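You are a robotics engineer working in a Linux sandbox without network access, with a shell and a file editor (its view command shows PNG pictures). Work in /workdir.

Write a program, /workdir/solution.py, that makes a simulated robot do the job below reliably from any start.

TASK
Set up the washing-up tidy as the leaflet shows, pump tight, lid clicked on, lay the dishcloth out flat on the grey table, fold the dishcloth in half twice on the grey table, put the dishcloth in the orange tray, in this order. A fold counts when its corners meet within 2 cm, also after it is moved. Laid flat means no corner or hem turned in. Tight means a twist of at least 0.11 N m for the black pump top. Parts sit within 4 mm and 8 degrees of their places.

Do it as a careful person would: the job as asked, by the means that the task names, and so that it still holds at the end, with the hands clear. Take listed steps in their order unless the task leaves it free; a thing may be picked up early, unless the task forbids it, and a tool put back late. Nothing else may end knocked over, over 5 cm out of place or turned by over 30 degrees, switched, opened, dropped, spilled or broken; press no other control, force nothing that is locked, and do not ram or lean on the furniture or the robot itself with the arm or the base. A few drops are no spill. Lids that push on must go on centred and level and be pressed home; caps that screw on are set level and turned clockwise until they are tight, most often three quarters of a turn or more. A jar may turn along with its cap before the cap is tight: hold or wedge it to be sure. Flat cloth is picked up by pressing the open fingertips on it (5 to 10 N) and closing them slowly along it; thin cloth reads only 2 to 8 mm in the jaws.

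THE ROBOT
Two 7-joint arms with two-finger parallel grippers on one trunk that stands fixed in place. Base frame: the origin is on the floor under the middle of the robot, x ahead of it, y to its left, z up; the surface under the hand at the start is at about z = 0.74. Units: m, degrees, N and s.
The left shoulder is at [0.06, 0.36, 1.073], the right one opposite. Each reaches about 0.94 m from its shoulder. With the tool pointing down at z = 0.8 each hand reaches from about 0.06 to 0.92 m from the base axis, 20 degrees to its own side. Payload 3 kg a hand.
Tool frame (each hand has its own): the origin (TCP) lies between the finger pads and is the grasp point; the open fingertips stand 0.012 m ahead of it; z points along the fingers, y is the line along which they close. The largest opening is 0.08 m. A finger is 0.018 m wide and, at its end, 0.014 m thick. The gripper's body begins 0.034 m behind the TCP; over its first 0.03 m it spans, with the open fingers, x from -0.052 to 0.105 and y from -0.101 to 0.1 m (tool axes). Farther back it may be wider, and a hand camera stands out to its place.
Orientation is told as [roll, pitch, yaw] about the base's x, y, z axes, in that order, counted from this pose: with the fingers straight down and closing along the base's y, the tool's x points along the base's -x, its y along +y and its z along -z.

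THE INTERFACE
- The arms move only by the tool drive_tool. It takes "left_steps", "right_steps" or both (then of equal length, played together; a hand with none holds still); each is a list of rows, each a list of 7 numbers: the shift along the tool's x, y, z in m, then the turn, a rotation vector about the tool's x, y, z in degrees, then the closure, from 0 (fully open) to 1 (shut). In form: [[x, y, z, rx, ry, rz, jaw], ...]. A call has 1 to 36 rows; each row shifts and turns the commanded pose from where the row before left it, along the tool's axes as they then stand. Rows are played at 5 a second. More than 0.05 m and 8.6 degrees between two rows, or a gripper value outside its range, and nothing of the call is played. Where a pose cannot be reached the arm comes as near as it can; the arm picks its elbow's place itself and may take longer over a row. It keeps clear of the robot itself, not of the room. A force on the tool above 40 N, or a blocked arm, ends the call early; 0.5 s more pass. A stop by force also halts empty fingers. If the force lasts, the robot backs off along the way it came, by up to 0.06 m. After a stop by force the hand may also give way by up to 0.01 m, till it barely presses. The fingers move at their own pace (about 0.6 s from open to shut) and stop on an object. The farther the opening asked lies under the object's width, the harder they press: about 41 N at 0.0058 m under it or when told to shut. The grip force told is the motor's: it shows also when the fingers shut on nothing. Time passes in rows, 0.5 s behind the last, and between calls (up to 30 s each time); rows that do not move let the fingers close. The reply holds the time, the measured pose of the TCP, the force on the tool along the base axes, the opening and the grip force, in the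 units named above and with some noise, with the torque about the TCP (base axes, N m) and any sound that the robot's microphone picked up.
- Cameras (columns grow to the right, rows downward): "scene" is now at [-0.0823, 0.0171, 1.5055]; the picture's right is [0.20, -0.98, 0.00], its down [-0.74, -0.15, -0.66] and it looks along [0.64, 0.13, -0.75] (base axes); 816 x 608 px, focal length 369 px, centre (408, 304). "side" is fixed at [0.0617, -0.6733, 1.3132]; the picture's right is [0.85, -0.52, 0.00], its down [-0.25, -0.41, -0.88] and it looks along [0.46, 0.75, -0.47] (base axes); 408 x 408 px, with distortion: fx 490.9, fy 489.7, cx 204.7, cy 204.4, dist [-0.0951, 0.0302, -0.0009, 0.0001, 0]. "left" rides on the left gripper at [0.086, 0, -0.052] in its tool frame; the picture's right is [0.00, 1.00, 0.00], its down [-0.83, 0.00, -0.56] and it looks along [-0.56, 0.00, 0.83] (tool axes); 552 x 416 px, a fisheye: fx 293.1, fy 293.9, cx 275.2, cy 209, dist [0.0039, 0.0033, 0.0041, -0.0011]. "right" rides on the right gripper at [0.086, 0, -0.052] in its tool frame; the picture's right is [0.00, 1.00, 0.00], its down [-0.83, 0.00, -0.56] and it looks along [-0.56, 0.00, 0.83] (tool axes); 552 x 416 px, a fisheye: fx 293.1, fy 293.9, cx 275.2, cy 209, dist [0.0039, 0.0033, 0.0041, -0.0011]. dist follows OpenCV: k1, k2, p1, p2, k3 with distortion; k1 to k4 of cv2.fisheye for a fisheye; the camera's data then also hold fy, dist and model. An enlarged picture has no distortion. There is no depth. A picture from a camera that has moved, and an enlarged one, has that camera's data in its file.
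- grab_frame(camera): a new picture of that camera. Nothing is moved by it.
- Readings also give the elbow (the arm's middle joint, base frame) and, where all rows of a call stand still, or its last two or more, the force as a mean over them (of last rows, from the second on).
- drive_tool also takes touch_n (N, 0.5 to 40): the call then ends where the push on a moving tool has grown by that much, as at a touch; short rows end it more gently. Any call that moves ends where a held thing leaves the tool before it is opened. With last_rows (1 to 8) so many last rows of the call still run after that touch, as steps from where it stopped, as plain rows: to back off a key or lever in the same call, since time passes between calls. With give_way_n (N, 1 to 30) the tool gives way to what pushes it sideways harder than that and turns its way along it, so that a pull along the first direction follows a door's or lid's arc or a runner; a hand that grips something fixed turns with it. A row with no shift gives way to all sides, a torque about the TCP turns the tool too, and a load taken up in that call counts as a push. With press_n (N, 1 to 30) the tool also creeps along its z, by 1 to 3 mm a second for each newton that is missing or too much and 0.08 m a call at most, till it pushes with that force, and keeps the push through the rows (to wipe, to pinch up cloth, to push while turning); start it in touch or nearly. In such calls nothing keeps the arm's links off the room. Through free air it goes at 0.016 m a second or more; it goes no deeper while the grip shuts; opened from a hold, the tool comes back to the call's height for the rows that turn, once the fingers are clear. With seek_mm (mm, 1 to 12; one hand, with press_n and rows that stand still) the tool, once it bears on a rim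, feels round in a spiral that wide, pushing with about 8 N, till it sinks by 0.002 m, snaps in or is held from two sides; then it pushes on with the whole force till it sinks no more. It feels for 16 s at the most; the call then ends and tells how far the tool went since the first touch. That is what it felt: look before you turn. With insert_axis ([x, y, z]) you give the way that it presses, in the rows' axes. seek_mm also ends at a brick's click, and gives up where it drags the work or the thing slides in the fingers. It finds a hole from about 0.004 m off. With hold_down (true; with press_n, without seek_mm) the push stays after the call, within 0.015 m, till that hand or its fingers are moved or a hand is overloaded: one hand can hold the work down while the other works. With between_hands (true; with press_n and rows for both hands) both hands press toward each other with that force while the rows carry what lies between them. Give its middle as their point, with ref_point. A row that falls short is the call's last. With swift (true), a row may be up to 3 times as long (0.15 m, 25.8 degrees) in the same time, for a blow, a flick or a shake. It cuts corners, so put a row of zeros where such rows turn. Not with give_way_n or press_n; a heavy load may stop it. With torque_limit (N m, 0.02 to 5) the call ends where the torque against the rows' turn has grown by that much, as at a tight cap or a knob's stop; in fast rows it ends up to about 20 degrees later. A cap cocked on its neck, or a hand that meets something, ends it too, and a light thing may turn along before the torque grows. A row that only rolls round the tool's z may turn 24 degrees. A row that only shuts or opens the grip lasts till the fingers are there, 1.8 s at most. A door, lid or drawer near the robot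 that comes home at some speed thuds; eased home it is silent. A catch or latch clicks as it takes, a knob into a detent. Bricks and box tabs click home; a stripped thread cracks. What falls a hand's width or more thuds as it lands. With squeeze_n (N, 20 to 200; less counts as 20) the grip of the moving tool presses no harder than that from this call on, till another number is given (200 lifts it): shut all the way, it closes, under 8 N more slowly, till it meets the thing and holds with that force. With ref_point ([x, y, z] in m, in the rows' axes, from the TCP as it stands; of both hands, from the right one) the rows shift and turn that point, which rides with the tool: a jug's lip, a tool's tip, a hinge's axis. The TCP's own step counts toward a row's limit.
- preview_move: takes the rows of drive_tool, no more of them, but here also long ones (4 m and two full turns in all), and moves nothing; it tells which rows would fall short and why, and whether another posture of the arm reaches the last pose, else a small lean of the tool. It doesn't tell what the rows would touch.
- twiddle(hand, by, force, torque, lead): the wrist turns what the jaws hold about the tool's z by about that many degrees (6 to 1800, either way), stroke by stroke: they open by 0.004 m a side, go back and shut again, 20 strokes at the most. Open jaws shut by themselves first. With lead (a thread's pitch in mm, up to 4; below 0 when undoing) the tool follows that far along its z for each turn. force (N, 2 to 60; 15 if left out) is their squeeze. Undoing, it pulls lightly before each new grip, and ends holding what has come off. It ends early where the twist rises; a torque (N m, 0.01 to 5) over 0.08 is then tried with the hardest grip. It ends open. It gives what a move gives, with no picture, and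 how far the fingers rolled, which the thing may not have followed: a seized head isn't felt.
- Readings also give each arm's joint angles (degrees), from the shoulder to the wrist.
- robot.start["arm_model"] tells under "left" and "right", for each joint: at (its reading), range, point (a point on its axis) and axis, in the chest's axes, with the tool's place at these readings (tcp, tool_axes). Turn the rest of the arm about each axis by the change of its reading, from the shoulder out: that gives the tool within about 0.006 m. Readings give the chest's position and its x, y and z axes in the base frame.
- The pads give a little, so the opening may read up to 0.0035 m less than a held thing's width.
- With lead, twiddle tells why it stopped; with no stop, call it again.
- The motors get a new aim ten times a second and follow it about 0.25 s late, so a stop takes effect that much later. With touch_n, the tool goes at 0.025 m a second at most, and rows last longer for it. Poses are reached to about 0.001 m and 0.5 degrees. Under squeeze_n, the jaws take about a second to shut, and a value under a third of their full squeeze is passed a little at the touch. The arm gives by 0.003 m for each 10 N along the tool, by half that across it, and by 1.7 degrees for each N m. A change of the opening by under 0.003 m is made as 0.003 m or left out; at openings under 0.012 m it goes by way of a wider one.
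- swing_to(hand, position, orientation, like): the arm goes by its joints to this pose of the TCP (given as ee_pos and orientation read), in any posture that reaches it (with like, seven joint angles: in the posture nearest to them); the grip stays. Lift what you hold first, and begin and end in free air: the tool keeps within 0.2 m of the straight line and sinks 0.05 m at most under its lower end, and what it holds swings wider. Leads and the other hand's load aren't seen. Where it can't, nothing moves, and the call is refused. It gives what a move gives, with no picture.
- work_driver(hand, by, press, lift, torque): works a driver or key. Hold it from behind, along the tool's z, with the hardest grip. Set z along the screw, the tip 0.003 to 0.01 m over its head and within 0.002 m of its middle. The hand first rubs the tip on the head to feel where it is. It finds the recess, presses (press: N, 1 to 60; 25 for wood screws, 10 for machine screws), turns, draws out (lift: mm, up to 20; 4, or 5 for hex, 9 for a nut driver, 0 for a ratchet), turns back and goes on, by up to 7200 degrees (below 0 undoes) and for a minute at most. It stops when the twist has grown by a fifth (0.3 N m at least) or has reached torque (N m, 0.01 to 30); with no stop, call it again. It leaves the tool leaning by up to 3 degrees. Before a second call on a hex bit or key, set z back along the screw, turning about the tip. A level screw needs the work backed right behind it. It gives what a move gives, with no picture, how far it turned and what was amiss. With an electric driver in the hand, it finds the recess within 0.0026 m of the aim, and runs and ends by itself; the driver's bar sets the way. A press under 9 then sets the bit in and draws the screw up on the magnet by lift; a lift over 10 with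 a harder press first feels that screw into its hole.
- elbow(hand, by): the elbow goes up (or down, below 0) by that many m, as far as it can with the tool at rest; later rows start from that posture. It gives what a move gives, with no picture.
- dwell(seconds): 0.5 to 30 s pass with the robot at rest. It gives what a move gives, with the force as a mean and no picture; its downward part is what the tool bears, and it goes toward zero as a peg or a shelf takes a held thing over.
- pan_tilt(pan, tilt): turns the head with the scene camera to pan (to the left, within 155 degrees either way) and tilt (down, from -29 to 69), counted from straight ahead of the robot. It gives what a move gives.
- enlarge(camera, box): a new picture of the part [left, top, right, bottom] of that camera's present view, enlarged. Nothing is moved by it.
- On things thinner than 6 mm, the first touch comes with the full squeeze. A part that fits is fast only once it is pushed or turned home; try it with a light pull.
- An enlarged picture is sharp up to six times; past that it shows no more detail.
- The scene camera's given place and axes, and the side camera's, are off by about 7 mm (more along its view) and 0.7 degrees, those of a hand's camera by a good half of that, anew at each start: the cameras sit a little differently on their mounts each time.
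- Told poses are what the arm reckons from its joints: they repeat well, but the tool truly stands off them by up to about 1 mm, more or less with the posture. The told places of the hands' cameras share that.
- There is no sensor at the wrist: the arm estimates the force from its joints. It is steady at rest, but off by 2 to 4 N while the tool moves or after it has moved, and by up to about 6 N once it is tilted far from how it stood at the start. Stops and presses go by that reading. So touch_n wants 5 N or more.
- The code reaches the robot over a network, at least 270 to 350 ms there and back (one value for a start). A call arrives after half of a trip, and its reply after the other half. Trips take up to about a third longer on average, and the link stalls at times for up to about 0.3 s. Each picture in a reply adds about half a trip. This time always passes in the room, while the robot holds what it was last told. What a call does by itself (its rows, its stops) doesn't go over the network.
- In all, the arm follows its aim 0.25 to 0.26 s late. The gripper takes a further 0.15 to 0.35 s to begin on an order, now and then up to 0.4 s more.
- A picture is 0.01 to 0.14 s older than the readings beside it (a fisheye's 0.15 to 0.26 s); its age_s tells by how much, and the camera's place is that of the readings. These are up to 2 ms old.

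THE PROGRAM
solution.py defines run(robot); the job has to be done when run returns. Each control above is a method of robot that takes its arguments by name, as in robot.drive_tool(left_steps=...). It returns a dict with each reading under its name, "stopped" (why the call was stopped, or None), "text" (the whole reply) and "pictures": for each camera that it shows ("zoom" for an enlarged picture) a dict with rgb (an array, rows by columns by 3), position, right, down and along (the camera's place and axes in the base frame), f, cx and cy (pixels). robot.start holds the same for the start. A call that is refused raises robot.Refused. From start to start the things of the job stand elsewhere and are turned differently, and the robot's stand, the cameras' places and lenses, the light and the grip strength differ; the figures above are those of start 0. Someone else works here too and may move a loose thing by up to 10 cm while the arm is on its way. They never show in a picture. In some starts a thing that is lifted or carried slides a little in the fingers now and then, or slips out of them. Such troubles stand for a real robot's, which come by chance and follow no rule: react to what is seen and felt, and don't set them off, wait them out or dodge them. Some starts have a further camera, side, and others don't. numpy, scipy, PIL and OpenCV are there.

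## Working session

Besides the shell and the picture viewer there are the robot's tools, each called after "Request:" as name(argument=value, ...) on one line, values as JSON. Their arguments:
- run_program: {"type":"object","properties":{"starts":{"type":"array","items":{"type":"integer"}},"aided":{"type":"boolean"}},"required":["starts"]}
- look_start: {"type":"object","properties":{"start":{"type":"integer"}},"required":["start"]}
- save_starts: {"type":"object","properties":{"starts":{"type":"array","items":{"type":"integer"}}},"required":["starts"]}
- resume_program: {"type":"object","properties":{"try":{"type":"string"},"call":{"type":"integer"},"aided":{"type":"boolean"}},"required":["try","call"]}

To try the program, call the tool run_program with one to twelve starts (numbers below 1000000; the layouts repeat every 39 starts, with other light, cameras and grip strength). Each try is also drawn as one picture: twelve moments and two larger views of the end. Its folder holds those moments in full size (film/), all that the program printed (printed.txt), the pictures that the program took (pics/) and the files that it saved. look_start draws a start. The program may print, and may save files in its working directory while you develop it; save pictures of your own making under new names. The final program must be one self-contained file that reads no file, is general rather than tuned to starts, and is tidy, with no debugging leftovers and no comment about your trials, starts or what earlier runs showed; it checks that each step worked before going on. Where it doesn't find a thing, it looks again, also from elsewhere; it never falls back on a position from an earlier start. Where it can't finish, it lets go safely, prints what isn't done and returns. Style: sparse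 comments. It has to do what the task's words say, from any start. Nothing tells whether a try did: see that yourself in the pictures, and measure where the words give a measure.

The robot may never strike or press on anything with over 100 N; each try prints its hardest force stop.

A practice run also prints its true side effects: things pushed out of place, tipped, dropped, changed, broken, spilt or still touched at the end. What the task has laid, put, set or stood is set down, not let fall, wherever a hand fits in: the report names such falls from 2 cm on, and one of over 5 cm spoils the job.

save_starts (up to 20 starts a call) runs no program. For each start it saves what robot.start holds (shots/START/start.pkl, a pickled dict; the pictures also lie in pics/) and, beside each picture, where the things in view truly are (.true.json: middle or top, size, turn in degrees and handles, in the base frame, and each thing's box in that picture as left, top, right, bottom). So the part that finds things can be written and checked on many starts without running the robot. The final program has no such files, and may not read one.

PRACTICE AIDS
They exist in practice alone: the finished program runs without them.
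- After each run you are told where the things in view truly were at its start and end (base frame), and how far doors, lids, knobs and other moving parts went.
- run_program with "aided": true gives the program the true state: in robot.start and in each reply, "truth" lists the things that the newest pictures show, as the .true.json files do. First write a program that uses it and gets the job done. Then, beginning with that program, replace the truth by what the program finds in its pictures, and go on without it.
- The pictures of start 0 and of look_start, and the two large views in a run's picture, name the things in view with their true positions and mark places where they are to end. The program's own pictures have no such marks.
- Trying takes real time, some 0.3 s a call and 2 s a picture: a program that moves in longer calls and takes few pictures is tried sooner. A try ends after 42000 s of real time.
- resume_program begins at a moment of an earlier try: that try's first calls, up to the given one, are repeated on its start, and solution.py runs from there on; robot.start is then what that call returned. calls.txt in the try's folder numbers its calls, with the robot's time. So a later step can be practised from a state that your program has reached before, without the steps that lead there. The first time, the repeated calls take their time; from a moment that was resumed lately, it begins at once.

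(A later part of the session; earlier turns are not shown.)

```bash
cd /workdir; ls; ls src dev | head -80; wc -l src/*.py; ls runs | tail -15
```

```text
dev
pics
runs
shots
solution.py
src
start0
dev:
__pycache__
aided.py
asm0.py
b.sh
build.py
bx.sh
c1.py
c1b.py
c2.py
c3.py
c4.py
cl0.py
cl1.py
cl2.py
cl3.py
cl4.py
data.py
devhead.py
ds.py
e_sheet_old.py
exp1.py
fake.py
g.sh
g1.py
h.sh
k1.py
k2.py
kin0.py
lay.py
lay2.py
lay3.py
lg.sh
lib0.py
mod.py
mounts.pkl
obs0.pkl
obs1.pkl
p1.py
p2.py
p3.py
p4.py
p5.py
p6.py
p7.py
p8.py
p9.py
pic.py
plan_view.py
q.py
q1.py
q2.py
q3.py
q4.py
q5.py
q6.py
q7.py
q8.py
q9.py
r_asm.py
r_cloth.py
r_mix.py
rec.py
s1.py
s2.py
seen.pkl
sheet.py
surveys.py
t1.py
t2.py
t3.py
told.py
truth.py
tw.py
tw2.py
v
v1.py
v10.py
v11.py
v12.py
   449 src/a_core.py
    77 src/b_room.py
    70 src/c_view.py
   340 src/d_parts.py
   153 src/e_sheet.py
   312 src/f_tidy.py
   150 src/g_courses.py
   469 src/g_laundry.py
    18 src/h_run.py
  2038 total
030_start91
030_start93
030_start96
031_start117
031_start118
031_start119
031_start121
031_start125
031_start126
031_start129
031_start131
031_start134
031_start42
031_start83
031_start90
```

```bash
cd /workdir; cat src/a_core.py
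```

```text
"""Sets up the washing-up tidy, lays the dishcloth flat, folds it twice and puts it in the tray."""
from collections import namedtuple
from contextlib import suppress

import cv2
import numpy as np
from scipy import ndimage
from scipy.optimize import least_squares
from scipy.spatial.transform import Rotation

TABLE = 0.74
AHEAD, LEFT, UP = np.eye(3)
OPEN = 0.08
GIVE = 0.00045  # m per N that the arm yields downward


class Trouble(Exception):
    """A step did not work out."""


# ---------------------------------------------------------------- geometry

def vec(*parts):
    return np.hstack(parts).astype(float)


def norm(v):
    return np.linalg.norm(v, axis=-1)


def unit(v):
    return v / np.maximum(norm(v), 1e-12)[..., None]


def wrap(angle, period=360.0):
    return (angle + period / 2) % period - period / 2


def heading(angle):
    a = np.radians(angle)
    return np.stack([np.cos(a), np.sin(a), np.zeros_like(a)], -1)


def bearing(v):
    return np.degrees(np.arctan2(v[..., 1], v[..., 0]))


def at_height(p, z):
    return vec(p[:2], z)


def spin(rotvec):
    return Rotation.from_rotvec(rotvec, degrees=True).as_matrix()


def spin_of(matrix):
    return Rotation.from_matrix(matrix).as_rotvec(degrees=True)


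def tool_axes(yaw, pitch=0.0, roll=0.0):
    return Rotation.from_euler('xyz', [roll, pitch, yaw], degrees=True).as_matrix() * [-1, 1, -1]


def apply(matrix, v):
    return (matrix @ v[..., None])[..., 0]


def spins(rotvecs):
    return spin(rotvecs.reshape(-1, 3)).reshape(rotvecs.shape + (3,))


def lattice(*ranges):
    return np.stack(np.meshgrid(*ranges, indexing='ij'), -1).reshape(-1, len(ranges))


def balls(points, radius=0.0):
    points = np.atleast_2d(points)
    return np.c_[points, np.full(len(points), radius)]


# ---------------------------------------------------------------- obstacles

def box(centre, size, axes=np.eye(3)):
    def distance(points):
        d = np.abs((points - centre) @ axes) - np.asarray(size) / 2
        return norm(np.maximum(d, 0)) + np.minimum(d.max(-1), 0)
    return distance


def cylinder(foot, axis, radius, low, high):
    def distance(points):
        d = points - foot
        along = d @ axis
        across = np.sqrt(np.maximum((d * d).sum(-1) - along ** 2, 0)) - radius
        beyond = np.maximum(low - along, along - high)
        return np.hypot(np.maximum(across, 0), np.maximum(beyond, 0)) + np.minimum(np.maximum(across, beyond), 0)
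    return distance


def half_space(point, normal):
    return lambda points: (points - point) @ normal


def cluster(spheres):
    def distance(points):
        squares = (points ** 2).sum(-1)[..., None] - 2 * points @ spheres[:, :3].T + (spheres[:, :3] ** 2).sum(-1)
        return (np.sqrt(np.maximum(squares, 0)) - spheres[:, 3]).min(-1)
    return distance


def clearance(solids, spheres):
    """Least distance of each set of spheres (..., n, 4) from the solids."""
    least = np.full(spheres.shape[:-2], 1.0)
    for solid in solids:
        least = np.minimum(least, (solid(spheres[..., :3]) - spheres[..., 3]).min(-1))
    return least


def separation(first, second):
    """Least distance between two sets of spheres (..., n, 4)."""
    a, b = first[..., :3], second[..., :3]
    squares = (a ** 2).sum(-1)[..., :, None] - 2 * a @ np.swapaxes(b, -1, -2) + (b ** 2).sum(-1)[..., None, :]
    return (np.sqrt(np.maximum(squares, 0)) - first[..., :, None, 3] - second[..., None, :, 3]).min((-1, -2))


def carried(spheres, pos, axes):
    centres = spheres[:, :3] @ np.swapaxes(axes, -1, -2) + pos[..., None, :]
    return np.concatenate([centres, np.broadcast_to(spheres[:, 3:], centres.shape[:-1] + (1,))], -1)


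def finger_spheres(gap):
    outline = [(0, 0.012), (0.014, 0.012), (0, -0.002), (0.016, -0.002), (0.021, -0.014), (0.027, -0.027)]
    return balls([(x, side * (gap / 2 + y), z) for side in (-1, 1) for x in (-0.009, 0, 0.009) for y, z in outline])


PALM = np.vstack([
    balls(lattice([-0.012, 0.012], np.linspace(-0.093, 0.093, 15), [-0.043]), 0.009),
    balls(lattice([0], np.linspace(-0.082, 0.082, 7), [-0.062, -0.09]), 0.022),
    balls(lattice([-0.043], [-0.008, 0.008], [-0.051, -0.073]), 0.01),
    balls([(0.094, 0, -0.062)], 0.021),
    balls(np.linspace((0.03, 0, -0.09), (0.075, 0, -0.07), 5), 0.009),
    balls(lattice([0], [0], [-0.125, -0.155, -0.2]), 0.046),
    balls(lattice([0], [-0.075, 0.075], [-0.13]), 0.026)])
HULL = np.vstack([PALM[PALM[:, 3] > 0.02], balls(lattice([0], [-0.035, 0, 0.035], [-0.012]), 0.025), balls((-0.038, 0, -0.062), 0.019)])


# ---------------------------------------------------------------- kinematics

class Chain:
    """Kinematics of one arm, for many postures at once (angles in degrees)."""

    def __init__(self, model, chest, chest_axes, side):
        frame = np.array(chest_axes, float).T
        self.at = np.array(model['at'], float)
        self.low, self.high = np.array(model['range'], float).T
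        self.points = np.array(model['point']) @ frame.T + chest
        self.axes = unit(np.array(model['axis']) @ frame.T)
        self.tcp = frame @ model['tcp'] + chest
        self.tool = Rotation.from_matrix(frame @ np.array(model['tool_axes']).T).as_matrix()
        shoulder, _, upper, elbow, wrist, _, last = self.points
        ahead = self.axes[4] * np.sign(self.axes[4] @ (wrist - elbow))
        inward = -side * self.axes[5]
        self.flesh = {
            2: np.vstack([balls(np.linspace(shoulder, upper, 4)[1:], 0.075), balls(elbow + side * 0.05 * self.axes[3], 0.066)]),
            3: np.vstack([balls(elbow - side * 0.05 * self.axes[3], 0.066), balls(wrist - 0.37 * ahead, 0.07)]),
            4: np.vstack([balls([wrist - d * ahead for d in (0.3, 0.24)], 0.064),
                          balls([wrist - d * ahead + s * inward for d, s in ((0.18, 0.04), (0.12, 0.07), (0.06, 0.08))], 0.052),
                          balls(wrist + 0.07 * inward, 0.061)]),
            5: np.vstack([balls(np.linspace(wrist, last - 0.145 * self.tool[:, 2], 3), 0.054), balls(last - 0.045 * self.tool[:, 2], 0.05)])}

    def links(self, q):
        turn, shift, frames = np.eye(3), np.zeros(3), []
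        for i in range(7):
            a = np.radians(q[..., i] - self.at[i])[..., None, None]
            k = np.cross(np.eye(3), self.axes[i])
            step = np.eye(3) + np.sin(a) * k + (1 - np.cos(a)) * (k @ k)
            shift = shift + apply(turn, self.points[i] - step @ self.points[i])
            turn = turn @ step
            frames.append((turn, shift))
        return frames

    def pose(self, q):
        turn, shift = self.links(q)[-1]
        return turn @ self.tcp + shift, turn @ self.tool

    def spheres(self, q):
        frames = self.links(q)
        return np.concatenate([carried(s, frames[i][1], frames[i][0]) for i, s in self.flesh.items()], -2)

    def approach(self, q, pos, axes, rounds, swivel=None):
        """Least joint motion toward the pose; with swivel, the elbow goes that far out of the arm's upright plane."""
        for _ in range(rounds):
            frames = self.links(q)
            points = np.stack([turn @ p + shift for (turn, shift), p in zip(frames, self.points)], -2)
            hinges = np.stack([turn @ a for (turn, _), a in zip(frames, self.axes)], -2)
            turn, shift = frames[-1]
            now = turn @ self.tcp + shift
            twist = 0.5 * np.cross(turn @ self.tool, axes, axis=-2).sum(-1)
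            error = np.concatenate([pos - now, 0.3 * twist], -1)
            slope = np.concatenate([np.cross(hinges, now[..., None, :] - points), 0.3 * hinges], -1)
            if swivel is not None:
                across = unit(np.cross(UP, points[..., 4, :] - self.points[0]))
                out = ((points[..., 3, :] - self.points[0]) * across).sum(-1)
                lever = (np.cross(hinges, points[..., 3:4, :] - points) * across[..., None, :]).sum(-1) * (np.arange(7) < 3)
                error = np.concatenate([error, 0.3 * (swivel - out)[..., None]], -1)
                slope = np.concatenate([slope, 0.3 * lever[..., None]], -1)
            damped = np.swapaxes(slope, -1, -2) @ slope + 2e-5 * np.eye(error.shape[-1])
            step = np.degrees(slope @ np.linalg.solve(damped, error[..., None]))[..., 0]
            q = q + step / np.maximum(np.abs(step).max(-1, keepdims=True) / 25, 1)
        return q

    def solve(self, pos, axes, swivel):
        wrist = pos - 0.207 * axes[..., 2] - self.points[0]
        q = np.zeros(pos.shape[:-1] + (7,)) + [0, 0, 0, 120, 0, 60, 0]
        q[..., 0] = bearing(wrist) * self.axes[0, 2]
        q[..., 1] = np.interp(norm(wrist[..., :2]), [0.3, 0.55, 0.8], [-35, 5, 65])
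        q[..., 3] = np.interp(norm(wrist), [0.3, 0.55, 0.8], [165, 125, 45])
        for _ in range(2):
            turn, _ = self.links(q)[-1]
            now = turn @ self.tool
            rest = np.swapaxes(now, -1, -2) @ axes
            roll = np.degrees(np.arctan2(rest[..., 1, 0] - rest[..., 0, 1], rest[..., 0, 0] + rest[..., 1, 1]))
            q[..., 6] += roll * np.sign(self.axes[6] @ self.tool[:, 2])
            q = self.approach(q, pos, axes, 9, swivel)
        middle = (self.low + self.high) / 2
        return self.approach(middle + wrap(q - middle), pos, axes, 3)

    def follow(self, q, positions, axes):
        """Postures along a path (first index), and for each step whether the arm gets there in comfort."""
        path = []
        for p, a in zip(positions, axes):
            q = self.approach(q, p, a, 3)
            path.append(q)
        path = np.array(path)
        p, a = self.pose(path)
        reached = (norm(p - positions) < 0.001) & (np.abs(a - axes).max((-1, -2)) < 0.01)
        return path, reached & (self.leeway(path) > 3) & (path[..., 3] > 30)

    def leeway(self, q):
        return np.minimum(q - self.low, self.high - q).min(-1)


# ---------------------------------------------------------------- the robot

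Pose = namedtuple('Pose', 'pos axes')
Station = namedtuple('Station', 'cost pos axes above q room tag')


class Hand:
    def __init__(self, body, name, side):
        start = body.robot.start
        self.body, self.name, self.side = body, name, side
        self.chain = Chain(start['arm_model'][name], np.array(start['chest position']), start['chest axes'], side)
        self.load = np.zeros((0, 4))
        self.read(start)
        self.aim = Pose(self.pos, self.axes)
        self.jaw = self.closure

    def read(self, reply):
        if self.name + '_ee_pos' in reply:
            self.pos, angles, self.force, self.torque, self.q = (
                np.array(reply[f'{self.name}_{key}'], float) for key in ('ee_pos', 'orientation', 'ft_force', 'ft_torque', 'joint angles'))
            self.axes = tool_axes(*angles[::-1])
            self.gap = reply[self.name + '_finger_gap']
            self.closure = 1.0 if reply[self.name + '_grasp_force'] > 5 else float(np.clip(1 - self.gap / OPEN, 0, 1))

    @property
    def other(self):
        return self.body.right if self.side > 0 else self.body.left

    def spheres(self, q, load=None):
        load = self.load if load is None else load
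        own = np.vstack([PALM, finger_spheres(self.gap), load])
        return np.concatenate([self.chain.spheres(q), carried(own, *self.chain.pose(q))], -2)

    def hull(self, q):
        return np.concatenate([self.chain.spheres(q), carried(HULL, *self.chain.pose(q))], -2)

    def bulk(self):
        return cluster(self.hull(self.q))

    def stations(self, options, solids, gap, rise, margin=0.003, load=None, near=(), alone=False, keep=40):
        """Ranks tool poses (pos, axes, cost, tag) that can be reached straight down from `rise` above.

        The solids in `near` only have to clear the palm and the arm.
        """
        pos, axes, cost = (np.array([o[i] for o in options], float) for i in range(3))
        fingers = finger_spheres(gap) if load is None else np.vstack([finger_spheres(gap), load])
        solids, near, mate = list(solids), list(near), [] if alone else [self.other.bulk()]
        room = clearance(solids + near, carried(PALM, pos, axes))
        for share in (0, 0.15, 0.4, 1):
            ok = room > margin
            lifted = pos[ok] + share * rise * UP
            room[ok] = np.minimum(room[ok], clearance(solids, carried(fingers, lifted, axes[ok])))
            if share:
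                room[ok] = np.minimum(room[ok], clearance(solids + near, carried(PALM, lifted, axes[ok])))
        wrist = norm(pos - 0.207 * axes[..., 2] - self.chain.points[0])
        usable = np.flatnonzero((room > margin) & (wrist < 0.81))
        order = usable[np.argsort((cost + crowding(room))[usable])]
        found = []
        for first in range(0, len(order), keep):
            swivels = -self.side * np.array([0, 0.07, 0.15, -0.07])
            index = np.repeat(order[first:first + keep], len(swivels))
            swivel = np.tile(swivels, len(index) // len(swivels))
            heights = np.linspace(0, rise, 2 + int(rise / 0.03))[:, None, None] * UP
            q = self.chain.solve(pos[index], axes[index], swivel)
            path, fine = self.chain.follow(q, pos[index] + heights, np.broadcast_to(axes[index], (len(heights),) + axes[index].shape))
            arm_room = clearance(solids + near + mate, self.chain.spheres(path)).min(0)
            hand_room = clearance(mate, carried(PALM, pos[index] + heights, axes[index])).min(0)
            strain = (np.maximum(15 - self.chain.leeway(path).min(0), 0) / 10 + np.maximum(12 - np.abs(path[..., 5]).min(0), 0) / 6
                      + np.maximum(45 - path[..., 3].min(0), 0) / 15 + np.abs(path[-1] - self.q).max(-1) / 300 + (q[:, 2] / 90) ** 2)
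            total = cost[index] + crowding(room[index]) + crowding(np.minimum(arm_room, hand_room) / 2) + strain
            for k in np.flatnonzero(fine.all(0) & (arm_room > margin + 0.003) & (hand_room > 0.01)):
                i = index[k]
                found.append(Station(total[k], pos[i], axes[i], pos[i] + rise * UP, path[-1, k], room[i], options[i][3]))
            if len(found) > 5:
                break
        return sorted(found, key=lambda s: s.cost)

    def swing_room(self, start, end, solids, level):
        """Clearance of a move by the joints, or -1 if it strays or tips what is held."""
        q = np.linspace(start, end, 3 + int(np.abs(end - start).max() / 4))
        pos, axes = self.chain.pose(q)
        line = np.linspace(pos[0], pos[-1], 20)
        stray = norm(pos[:, None] - line).min(1).max() > 0.17 or pos[:, 2].min() < min(pos[0, 2], pos[-1, 2]) - 0.04
        if stray or (level and (axes[:, 2] @ axes[0, 2]).min() < np.cos(np.radians(level))):
            return -1
        room = clearance(solids, self.spheres(q))
        needed = np.minimum(np.minimum(room[0] + 0.002 * np.arange(len(q)), room[-1] + 0.002 * np.arange(len(q))[::-1]) - 0.003, 0.025)
        return (room - needed).min()

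    def route(self, goal, solids, level=None):
        solids = list(solids) + [self.other.bulk()]
        if self.swing_room(self.q, goal, solids, level) > 0:
            return [goal]
        (start_pos, start_axes), (end_pos, end_axes) = self.chain.pose(self.q), self.chain.pose(goal)
        random = np.random.default_rng(0)
        for attempt in range(60):
            count = 1 + attempt % 3
            shares = (np.arange(count) + random.uniform(0.2, 0.8, count) if attempt > 2 else np.arange(count) + 0.5) / count
            q = self.q + shares[:, None] * (goal - self.q)
            pos = start_pos + shares[:, None] * (end_pos - start_pos)
            pos = pos + [0, -0.03 * self.side, 0.03] + random.uniform(-1, 1, (count, 3)) * min(0.004 * attempt, 0.12) + 0.002 * attempt * UP
            axes = self.chain.pose(q)[1]
            if level:
                lean = np.cross(apply(axes, start_axes[2]), UP)
                axes = spin(np.degrees(np.arcsin(np.clip(norm(lean), 0, 1)))[:, None] * unit(lean)) @ axes
            q = self.chain.approach(q, pos, axes, 8)
            stops = [self.q, *q, goal]
            free = self.chain.leeway(q).min() > 3 and clearance(solids, self.spheres(q)).min() > 0.02
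            if free and all(self.swing_room(a, b, solids, level) > 0 for a, b in zip(stops, stops[1:])):
                return stops[1:]
        return None

    def swing(self, stations, solids, level=None):
        """Goes above the first of the stations to which there is a free way."""
        for station in stations[:8]:
            route = self.route(station.q, solids, level)
            if route is None:
                continue
            try:
                for q in route:
                    pos, axes = (station.above, station.axes) if q is route[-1] else self.chain.pose(q)
                    angles = Rotation.from_matrix(axes * [-1, 1, -1]).as_euler('xyz', degrees=True)
                    reply = self.body.call('swing_to', hand=self.name, position=pos.tolist(), orientation=angles.tolist(), like=q.tolist())
                    self.aim = Pose(self.pos, self.axes) if reply['stopped'] else Pose(pos, axes)
                    if reply['stopped']:
                        raise Trouble(f'the {self.name} arm was stopped: {reply["stopped"]}')
                return station
            except self.body.robot.Refused as e:
                log('   REFUSED', e)  #DEV
                continue
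        raise Trouble(f'there is no free way for the {self.name} arm')

    def go_home(self, solids):
        pos = vec(0.4, 0.36 if self.side > 0 else -0.48, 1.1)
        if norm(self.pos - pos) > 0.03:
            self.swing(self.stations([(pos, tool_axes(yaw), abs(yaw) / 50, None) for yaw in (0, -20, 20)], solids, self.gap, 0.0), solids)

    def park(self, solids):
        try:
            self.go_home(solids)
        except Trouble:
            self.other.go_home(solids)
            self.go_home(solids)

    def rows(self, poses):
        rows = []
        for pos, axes, jaw in poses:
            rows.append([*((pos - self.aim.pos) @ self.aim.axes).tolist(), *spin_of(self.aim.axes.T @ axes).tolist(), float(jaw)])
            self.aim, self.jaw = Pose(pos, axes), float(jaw)
        return rows

    def resync(self, stopped, pressed):
        """Rows count from the commanded pose, which stops and presses shift."""
        if stopped:
            self.aim = Pose(self.pos, self.axes)
            if abs(self.closure - self.jaw) > 0.05:
                self.jaw = self.closure
        elif pressed:
            self.aim = Pose(self.pos - GIVE * self.force[2] * UP, self.aim.axes)
        elif norm(self.force) < 7 and (norm(self.aim.pos - self.pos) > 0.005 or norm(spin_of(self.aim.axes @ self.axes.T)) > 1.5):
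            self.aim = Pose(self.pos, self.axes)

    def path(self, pos=None, axes=None, step=0.03, turn=7.0, count=1, start=None):
        start = start or self.aim
        shift = np.zeros(3) if pos is None else pos - start[0]
        rotvec = np.zeros(3) if axes is None else spin_of(axes @ start[1].T)
        count = int(max(count, np.ceil(norm(shift) / step), np.ceil(norm(rotvec) / turn)))
        return [(start[0] + s * shift, spin(s * rotvec) @ start[1], self.jaw) for s in np.arange(1, count + 1) / count]

    def move(self, pos=None, axes=None, step=0.03, turn=7.0, count=1, **options):
        return self.body.play({self: self.path(pos, axes, step, turn, count)}, **options)

    def set_gap(self, gap, **options):
        self.jaw = float(np.clip(1 - gap / OPEN, 0, 1))
        return self.move(**options)

    def press(self, force, rows, **options):
        return self.move(count=rows, press_n=force, insert_axis=(-UP @ self.axes).tolist(), **options)


def crowding(room):
    return 3 * np.exp(-np.maximum(room, 0) / 0.007)


class Body:
    def __init__(self, robot):
        self.robot = robot
        self.left, self.right = Hand(self, 'left', 1), Hand(self, 'right', -1)
        self.heard = ''

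    def call(self, control, **arguments):
        reply = getattr(self.robot, control)(**arguments)
        self.left.read(reply)
        self.right.read(reply)
        self.heard += str(reply.get('heard') or '')
        trace(self, control, arguments, reply)  #DEV
        return reply

    def play(self, paths, **options):
        rows = {hand.name + '_steps': hand.rows(poses) for hand, poses in paths.items()}
        for first in range(0, len(next(iter(rows.values()))), 36):
            reply = self.call('drive_tool', **{key: r[first:first + 36] for key, r in rows.items()}, **options)
            if reply['stopped']:
                break
        for hand in paths:
            hand.resync(reply['stopped'], 'press_n' in options)
        return reply
```

```bash
cd /workdir; cat src/b_room.py src/c_view.py; cat src/h_run.py; cat dev/r_mix.py dev/devhead.py dev/told.py dev/b.sh
```

```text
# ---------------------------------------------------------------- the things

# Round parts as stacked cylinders (radius, from, to) on their own z axis; the pump's spout lies along its x.
ROUND = {
    'bottle': [(0.025, 0, 0.076), (0.02, 0.076, 0.082), (0.013, 0.082, 0.0993)],
    'dish': [(0.028, 0, 0.028)],
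    'brush': [(0.0235, 0, 0.03), (0.016, 0.03, 0.064)],
    'tin': [(0.022, 0, 0.075)],
    'lid': [(0.0225, 0, 0.017)],
    'pump': [(0.003, 0, 0.05), (0.017, 0.05, 0.066), (0.01, 0.066, 0.09)]}
BOXES = {'base': (0.216, 0.08, 0.022), 'block': (0.048, 0.048, 0.056), 'tray': (0.19, 0.24, 0.022)}
WELLS = {'bottle': (-0.07, 0.026), 'dish': (0.0, 0.029), 'tin': (0.07, 0.023)}
STACKED = {'pump': ('bottle', 0.04), 'brush': ('dish', 0.004), 'lid': ('tin', 0.069)}
# In the leaflet's order: the heights to grip each part at, its width there, and how much higher it stands on the rim of its seat.
Part = namedtuple('Part', 'grips width rim')
PARTS = {'bottle': Part((0.069, 0.074), 0.05, 0.016), 'pump': Part((0.062,), 0.034, 0.0095), 'dish': Part((0.029,), 0.056, 0.016),
         'brush': Part((0.052,), 0.032, 0.024), 'tin': Part((0.052, 0.062), 0.044, 0.016), 'lid': Part((0.0185,), 0.045, 0.006)}
WELL_FLOOR = 0.006
COLLAR = 0.058


def upright(pos, yaw=0.0):
    return Pose(np.array(pos, float), spin(yaw * UP))


def on(pose, local):
    return pose.pos + np.asarray(local, float) @ pose.axes.T


def solids_of(name, pose):
    if name in BOXES:
        return [box(on(pose, UP * BOXES[name][2] / 2), BOXES[name], pose.axes)]
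    solids = [cylinder(pose.pos, pose.axes[:, 2], *part) for part in ROUND[name]]
    if name == 'pump':
        solids.append(box(on(pose, (0.02, 0, 0.086)), (0.028, 0.008, 0.008), pose.axes))
    return solids


def spheres_of(name, pose):
    rims = [(r * np.cos(a), r * np.sin(a), z) for r, *ends in ROUND[name] for z in ends for a in np.arange(8) * np.pi / 4]
    return balls(on(pose, rims), 0.002)


class Room:
    """What is known of where things are. The table stands square to the robot, between a wall on the left and a counter."""

    def __init__(self):
        self.things, self.fitted, self.lifted, self.offered = {}, [], set(), None
        self.front, self.wall = 0.24, 0.53
        self.cloth = np.zeros((0, 4))

    def solids(self, *without):
        solids = [half_space(TABLE * UP, UP), half_space(vec(0, self.wall, 0), vec(0, -1, 0)),
                  half_space(vec(self.front + 0.71, 0, 0), vec(-1, 0, 0)),
                  box(vec(self.front + 0.4, self.wall - 1.4, 0.5), (0.9, 1.0, 0.86)),
                  box(vec(-0.03, 0, TABLE / 2), (0.36, 1.1, TABLE)), cylinder(vec(-0.15, 0, 0), UP, 0.1, 0, 1.7)]
        if 'base' not in self.things:
            return solids + [box(vec(0.7, 0.1, TABLE), (0.9, 1.2, 0.25)), box(vec(0.9, 0.3, TABLE), (0.4, 0.8, 0.56))]
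        solids.append(box(vec(self.leaflet_foot() + 0.096, self.wall - 0.29, TABLE + 0.1325), (0.012, 0.58, 0.335), spin([0, 36, 0])))
        if len(self.cloth) and 'cloth' not in without:
            solids.append(cluster(self.cloth))
        return solids + [s for name, pose in self.things.items() if name not in without for s in solids_of(name, pose)]

    def leaflet_foot(self):
        """The leaflet leans back from a line behind the base."""
        return max(self.front + 0.45, on(self.things['base'], lattice([-0.108, 0.108], [-0.04, 0.04], [0]))[:, 0].max())

    def seat(self, name):
        if name in WELLS:
            return on(self.things['base'], (WELLS[name][0], 0, WELL_FLOOR))
        holder, height = STACKED[name]
        return self.things[holder].pos + height * UP

    def move_base(self, pose):
        self.things['base'] = pose
        for name in self.fitted:
            self.things[name] = Pose(self.seat(name), self.things[name].axes)
# ---------------------------------------------------------------- pictures

LENS_AT = vec(0.086, 0, -0.052)
CLEAR_SIGHT = unit(vec(-0.375, 0, 0.927))  # middle of what a hand camera sees past the fingers


class View:
    """A picture and its camera; `mount` corrects the camera's place and turn in the frame `holder`."""

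    def __init__(self, picture, holder=np.eye(3), mount=np.zeros(6)):
        self.rgb = np.asarray(picture['rgb'], np.float32)
        self.told = Pose(vec(picture['position']), Rotation.from_matrix(np.c_[picture['right'], picture['down'], picture['along']]).as_matrix())
        self.focal = vec(picture['f'], picture.get('fy', picture['f']))
        self.centre = vec(picture['cx'], picture['cy'])
        self.fisheye = np.r_[1, picture['dist']][::-1] if picture.get('model') == 'fisheye' else None
        self.holder = holder
        self.correct(mount)

    def correct(self, mount):
        self.pos = self.told.pos + self.holder @ mount[:3]
        self.axes = spin(self.holder @ mount[3:]) @ self.told.axes

    def project(self, points):
        d = (points - self.pos) @ self.axes
        if self.fisheye is None:
            return self.centre + self.focal * d[..., :2] / np.maximum(d[..., 2:], 1e-6)
        off = np.maximum(norm(d[..., :2]), 1e-9)
        angle = np.arctan2(off, d[..., 2])
        return self.centre + self.focal * d[..., :2] * (angle * np.polyval(self.fisheye, angle ** 2) / off)[..., None]

    def rays(self, pixels):
        flat = (pixels - self.centre) / self.focal
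        depth = np.ones(flat.shape[:-1])
        if self.fisheye is not None:
            angle = off = np.maximum(norm(flat), 1e-9)
            for _ in range(4):
                angle = off / np.polyval(self.fisheye, angle ** 2)
            depth = off / np.tan(angle)
        return unit(np.concatenate([flat, depth[..., None]], -1)) @ self.axes.T

    def on_plane(self, pixels, z):
        rays = self.rays(pixels)
        return self.pos + rays * ((z - self.pos[2]) / rays[..., 2])[..., None]

    def shows(self, points):
        pixels = self.project(points)
        return pixels.min() > 8 and (self.rgb.shape[1::-1] - pixels).min() > 8

    def sample(self, points, image=None):
        pixels = self.project(points).astype(np.float32)
        return cv2.remap(self.rgb if image is None else image, pixels[..., 0], pixels[..., 1], cv2.INTER_LINEAR)


def disc(radius):
    return cv2.getStructuringElement(cv2.MORPH_ELLIPSE, (2 * radius + 1,) * 2)


def ground_grid(centre, half, step, yaw=0.0):
    """Points of a level square, rows running against its x and columns against its y."""
    line = -np.arange(-half, half + step / 2, step)
    return centre + line[:, None, None] * heading(yaw) + line[None, :, None] * heading(yaw + 90)


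def viewpoints(target, distance, leans=(0, 10, 20), yaws=np.arange(-180, 180, 15.0)):
    options = []
    for lean in leans:
        for yaw in yaws:
            axes = tool_axes(yaw, 22 - lean)
            options.append((target - axes @ (distance * CLEAR_SIGHT + LENS_AT), axes, abs(lean - leans[0]) / 10, None))
    return options
def run(robot):
    body, room = Body(robot), Room()
    eyes = Eyes(body, room)
    jobs = {'setting up the tidy': Tidy, 'laying out, folding and stowing the dishcloth': Laundry}
    if start_no() in _LOG.get('cloth first', ()): jobs = dict(list(jobs.items())[::-1])  #DEV
    try:
        eyes.explore()
        for job, worker in list(jobs.items()):
            worker(body, room, eyes).work()
            del jobs[job]
            log('DONE', job)  #DEV
        print('The tidy is set up and the folded dishcloth is in the tray.')
    except (Trouble, robot.Refused) as trouble:
        log('FAILED', trouble)  #DEV
        print(f'Not done: {"; ".join(jobs)} ({trouble}).')
    for hand in (body.left, body.right):
        with suppress(Trouble):
            hand.park(room.solids())
_run, _pick = run, Tidy.pick
def pick(self, name, stations, width):
    grip = _pick(self, name, stations, width)
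    if name in _LOG.get('topple', []):
        _LOG['topple'].remove(name); hand = self.hand
        hand.move(axes=hand.aim.axes @ spin([0, 38, 0])); hand.move(self.origin.pos + 0.03 * UP, touch_n=8)
        hand.set_gap(min(width + 0.03, OPEN)); self.origin = None
        raise Trouble('toppled ' + name)
    return grip
Tidy.pick = pick
def run(robot):
    _LOG['cap'] = 1250; _LOG['cloth first'] = range(78, 117)
    _LOG['topple'] = {117: ['bottle'], 126: ['brush', 'tin'], 131: ['bottle', 'brush'], 134: ['tin']}.get(start_no(), [])
    try: _run(robot)
    except TimeoutError: log('FAILED cap'); print('cap')
    C, op, top = true_cloth()
    print('corners apart %.0f mm, open %.2f' % (1000 * norm(C[:, None] - C).max(), op))
import os, sys, time, pickle
_LOG = {'f': None, 't0': time.time(), 'n': 0, 'truth': {}, 'rec': []}
def log(*a):
    if _LOG['f'] is None:
        _LOG['f'] = open('log.txt', 'w', buffering=1) if 'runs' in os.getcwd() else sys.stdout
        np.set_printoptions(precision=4, suppress=True, linewidth=220)
    print(*a, file=_LOG['f'])
def start_no():
    return int(os.getcwd().split('start')[-1].split('_')[0])
def trace(body, control, arguments, reply):
    _LOG['n'] += 1
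    for t in reply.get('truth', []) or []:
        _LOG['truth'][t['name']] = t
    opts = {k: (np.round(v, 3).tolist() if isinstance(v, (list, float)) else v) for k, v in arguments.items() if not k.endswith('_steps') and k not in ('like', 'position', 'orientation', 'hand', 'insert_axis')}
    hands = [h for h in (body.left, body.right) if h.name + '_steps' in arguments or arguments.get('hand') == h.name]
    n = [len(v) for k, v in arguments.items() if k.endswith('_steps')][:1]
    known = ('stopped', 'text', 't', 'chest position', 'chest axes', 'head pan, tilt', 'pictures', 'truth', 'taken')
    extra = {k: v for k, v in reply.items() if k not in known and not k.startswith(('left', 'right', 'stopped'))}
    s = ' '.join('%s%s o%s F%s T%s g%.4f' % (h.name[0].upper(), h.pos.tolist(), reply[h.name + '_orientation'], h.force.tolist(), np.round(h.torque, 2).tolist(), h.gap) for h in hands if h.name + '_ee_pos' in reply)
    extra.update({k[-10:]: v for k, v in reply.items() if k.endswith('mean force') and any(k.startswith(h.name) for h in hands) and 'press_n' in arguments})
    log('  #%d t%.1f %s%s %s %s %s %s' % (_LOG['n'], reply.get('t', -1), control[:5], n or '', opts or '', s.replace(', ', ','), 'STOP:' + reply['stopped'].split('; the comm')[0].replace('stopped in ', '').replace('the force on the tool changed by as much as was asked', 'touch') if reply.get('stopped') else '', extra or ''))
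    _LOG['rec'].append((control, arguments, {k: v for k, v in reply.items() if k != 'pictures'}))
    if 'runs' in os.getcwd():
        with open('rec.pkl', 'ab') as f: pickle.dump(_LOG['rec'][-1], f)
    if reply.get('t', 0) > _LOG.get('cap', 1e9): raise TimeoutError('cap')
def resumed(robot):
    """Fills in what a resumed start lacks; tells whether this is a resumed run."""
    if 'arm_model' in robot.start and robot.start.get('t', 0) == 0: return False
    s = pickle.load(open('/workdir/shots/0/start.pkl', 'rb'))
    log('resumed with', [k for k in robot.start if not k.startswith(('left', 'right'))])
    robot.start.setdefault('arm_model', s['arm_model'])
    return True
NAMES = {'tidy base': 'base', 'brown soap bottle': 'bottle', 'black pump top': 'pump', 'pump block': 'block', 'brush dish': 'dish',
         'round pot brush': 'brush', 'steel tin': 'tin', 'wooden tin lid': 'lid', 'orange tray': 'tray', 'tidy leaflet': 'leaflet'}


def told(name, pose, fit, guess=None):
    t = {NAMES.get(k): v for k, v in _LOG['truth'].items()}.get('base' if 'well' in name else name)
    s = '   SEEN %s fit %.2f at %s yaw %.0f' % (name, fit, pose.pos.round(4), bearing(pose.axes[:, 0 if pose.axes[2, 2] > 0.7 else 2]))
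    if guess is not None: s += ' moved %s' % ((pose.pos - guess.pos)[:2] * 1000).round(1)
    if t:
        c = np.array(t['centre'])
        if 'well' in name: c = c + WELLS[name.split()[0]][0] * heading(t['yaw'])
        p = on(pose, (0.0085, 0, 0.045)) if name == 'pump' else pose.pos
        s += ' err %s true yaw %.0f tilt %.0f foot %.3f' % (((p - c)[:2] * 1000).round(1), t['yaw'], t['tilt'], t['foot_top_z'][0])
    log(s)


def true_cloth():
    c = _LOG['truth'].get('dishcloth')
    return (np.array(c['own_corners']), c['lies_open'], c['top_z']) if c else (np.zeros((4, 3)), 0, 0)


def told_cloth(outline):
    C, op, top = true_cloth()
    _LOG['pic'] = _LOG.get('pic', 0) + 1
    D = norm(C[:, None] - C) * 1000
    log('CLOTH %d share %.2f open %.2f top %.0f' % (_LOG['pic'], outline.share, op, 1000 * (top - TABLE)), ' '.join('(%3.0f %4.0f %2.0f)' % tuple(q) for q in 1000 * (C - TABLE * UP)),
        '| %.0f %.0f %.0f %.0f max %.0f' % (D[0, 1], D[1, 2], D[2, 3], D[3, 0], D.max()), '' if outline.whole else 'CUT')
    if 'runs' not in os.getcwd(): return
    im = np.clip(outline.image[..., ::-1] * 1.3, 0, 255).astype(np.uint8).copy()
    px = lambda p: (int((outline.grid[0, 0, 1] - p[1]) * 1000), int((outline.grid[0, 0, 0] - p[0]) * 1000))
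    if op:
        for i, c in enumerate(C): cv2.circle(im, px(c), 2, (0, 0, 255), -1); cv2.putText(im, str(i), px(c), 0, 0.6, (0, 255, 255))
    _LOG['im'], _LOG['px'] = im, px
    mark()


def mark(*points, text=''):
    if 'im' not in _LOG: return
    for p in points: cv2.circle(_LOG['im'], _LOG['px'](p), 9, (255, 0, 255), 2)
    if text: _LOG['line'] = (_LOG['pic'], _LOG['line'][1] + 1 if _LOG.get('line', (0,))[0] == _LOG['pic'] else 0); cv2.putText(_LOG['im'], text, (80, 520 - 26 * _LOG['line'][1]), 0, 0.8, (0, 255, 255), 2)
    cv2.imwrite('top%02d.jpg' % _LOG['pic'], _LOG['im'][70:530, 70:530])


def told_offer(quad, count, goal):
    C = true_cloth()[0]
    near = [C[norm((C - q)[:, :2]).argmin()] for q in quad[:count]]
    log('   offer off', np.round((quad[:count, 0] - goal[0]) * 1000, 1), 'y %.0f' % (1000 * (quad[:count, 1].mean() - goal[1])), 'true - seen', [np.round((c - q) * 1000).tolist() for c, q in zip(near, quad)])
cd /workdir
if [ "$1" = final ]; then python3 dev/build.py final src/a_core.py src/b_room.py src/c_view.py src/e_sheet.py src/d_parts.py src/f_tidy.py src/g_courses.py src/g_laundry.py src/h_run.py
else python3 dev/build.py $2 src/a_core.py src/b_room.py src/c_view.py dev/told.py src/e_sheet.py src/d_parts.py src/f_tidy.py src/g_courses.py src/g_laundry.py src/h_run.py dev/$1.py; fi
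```

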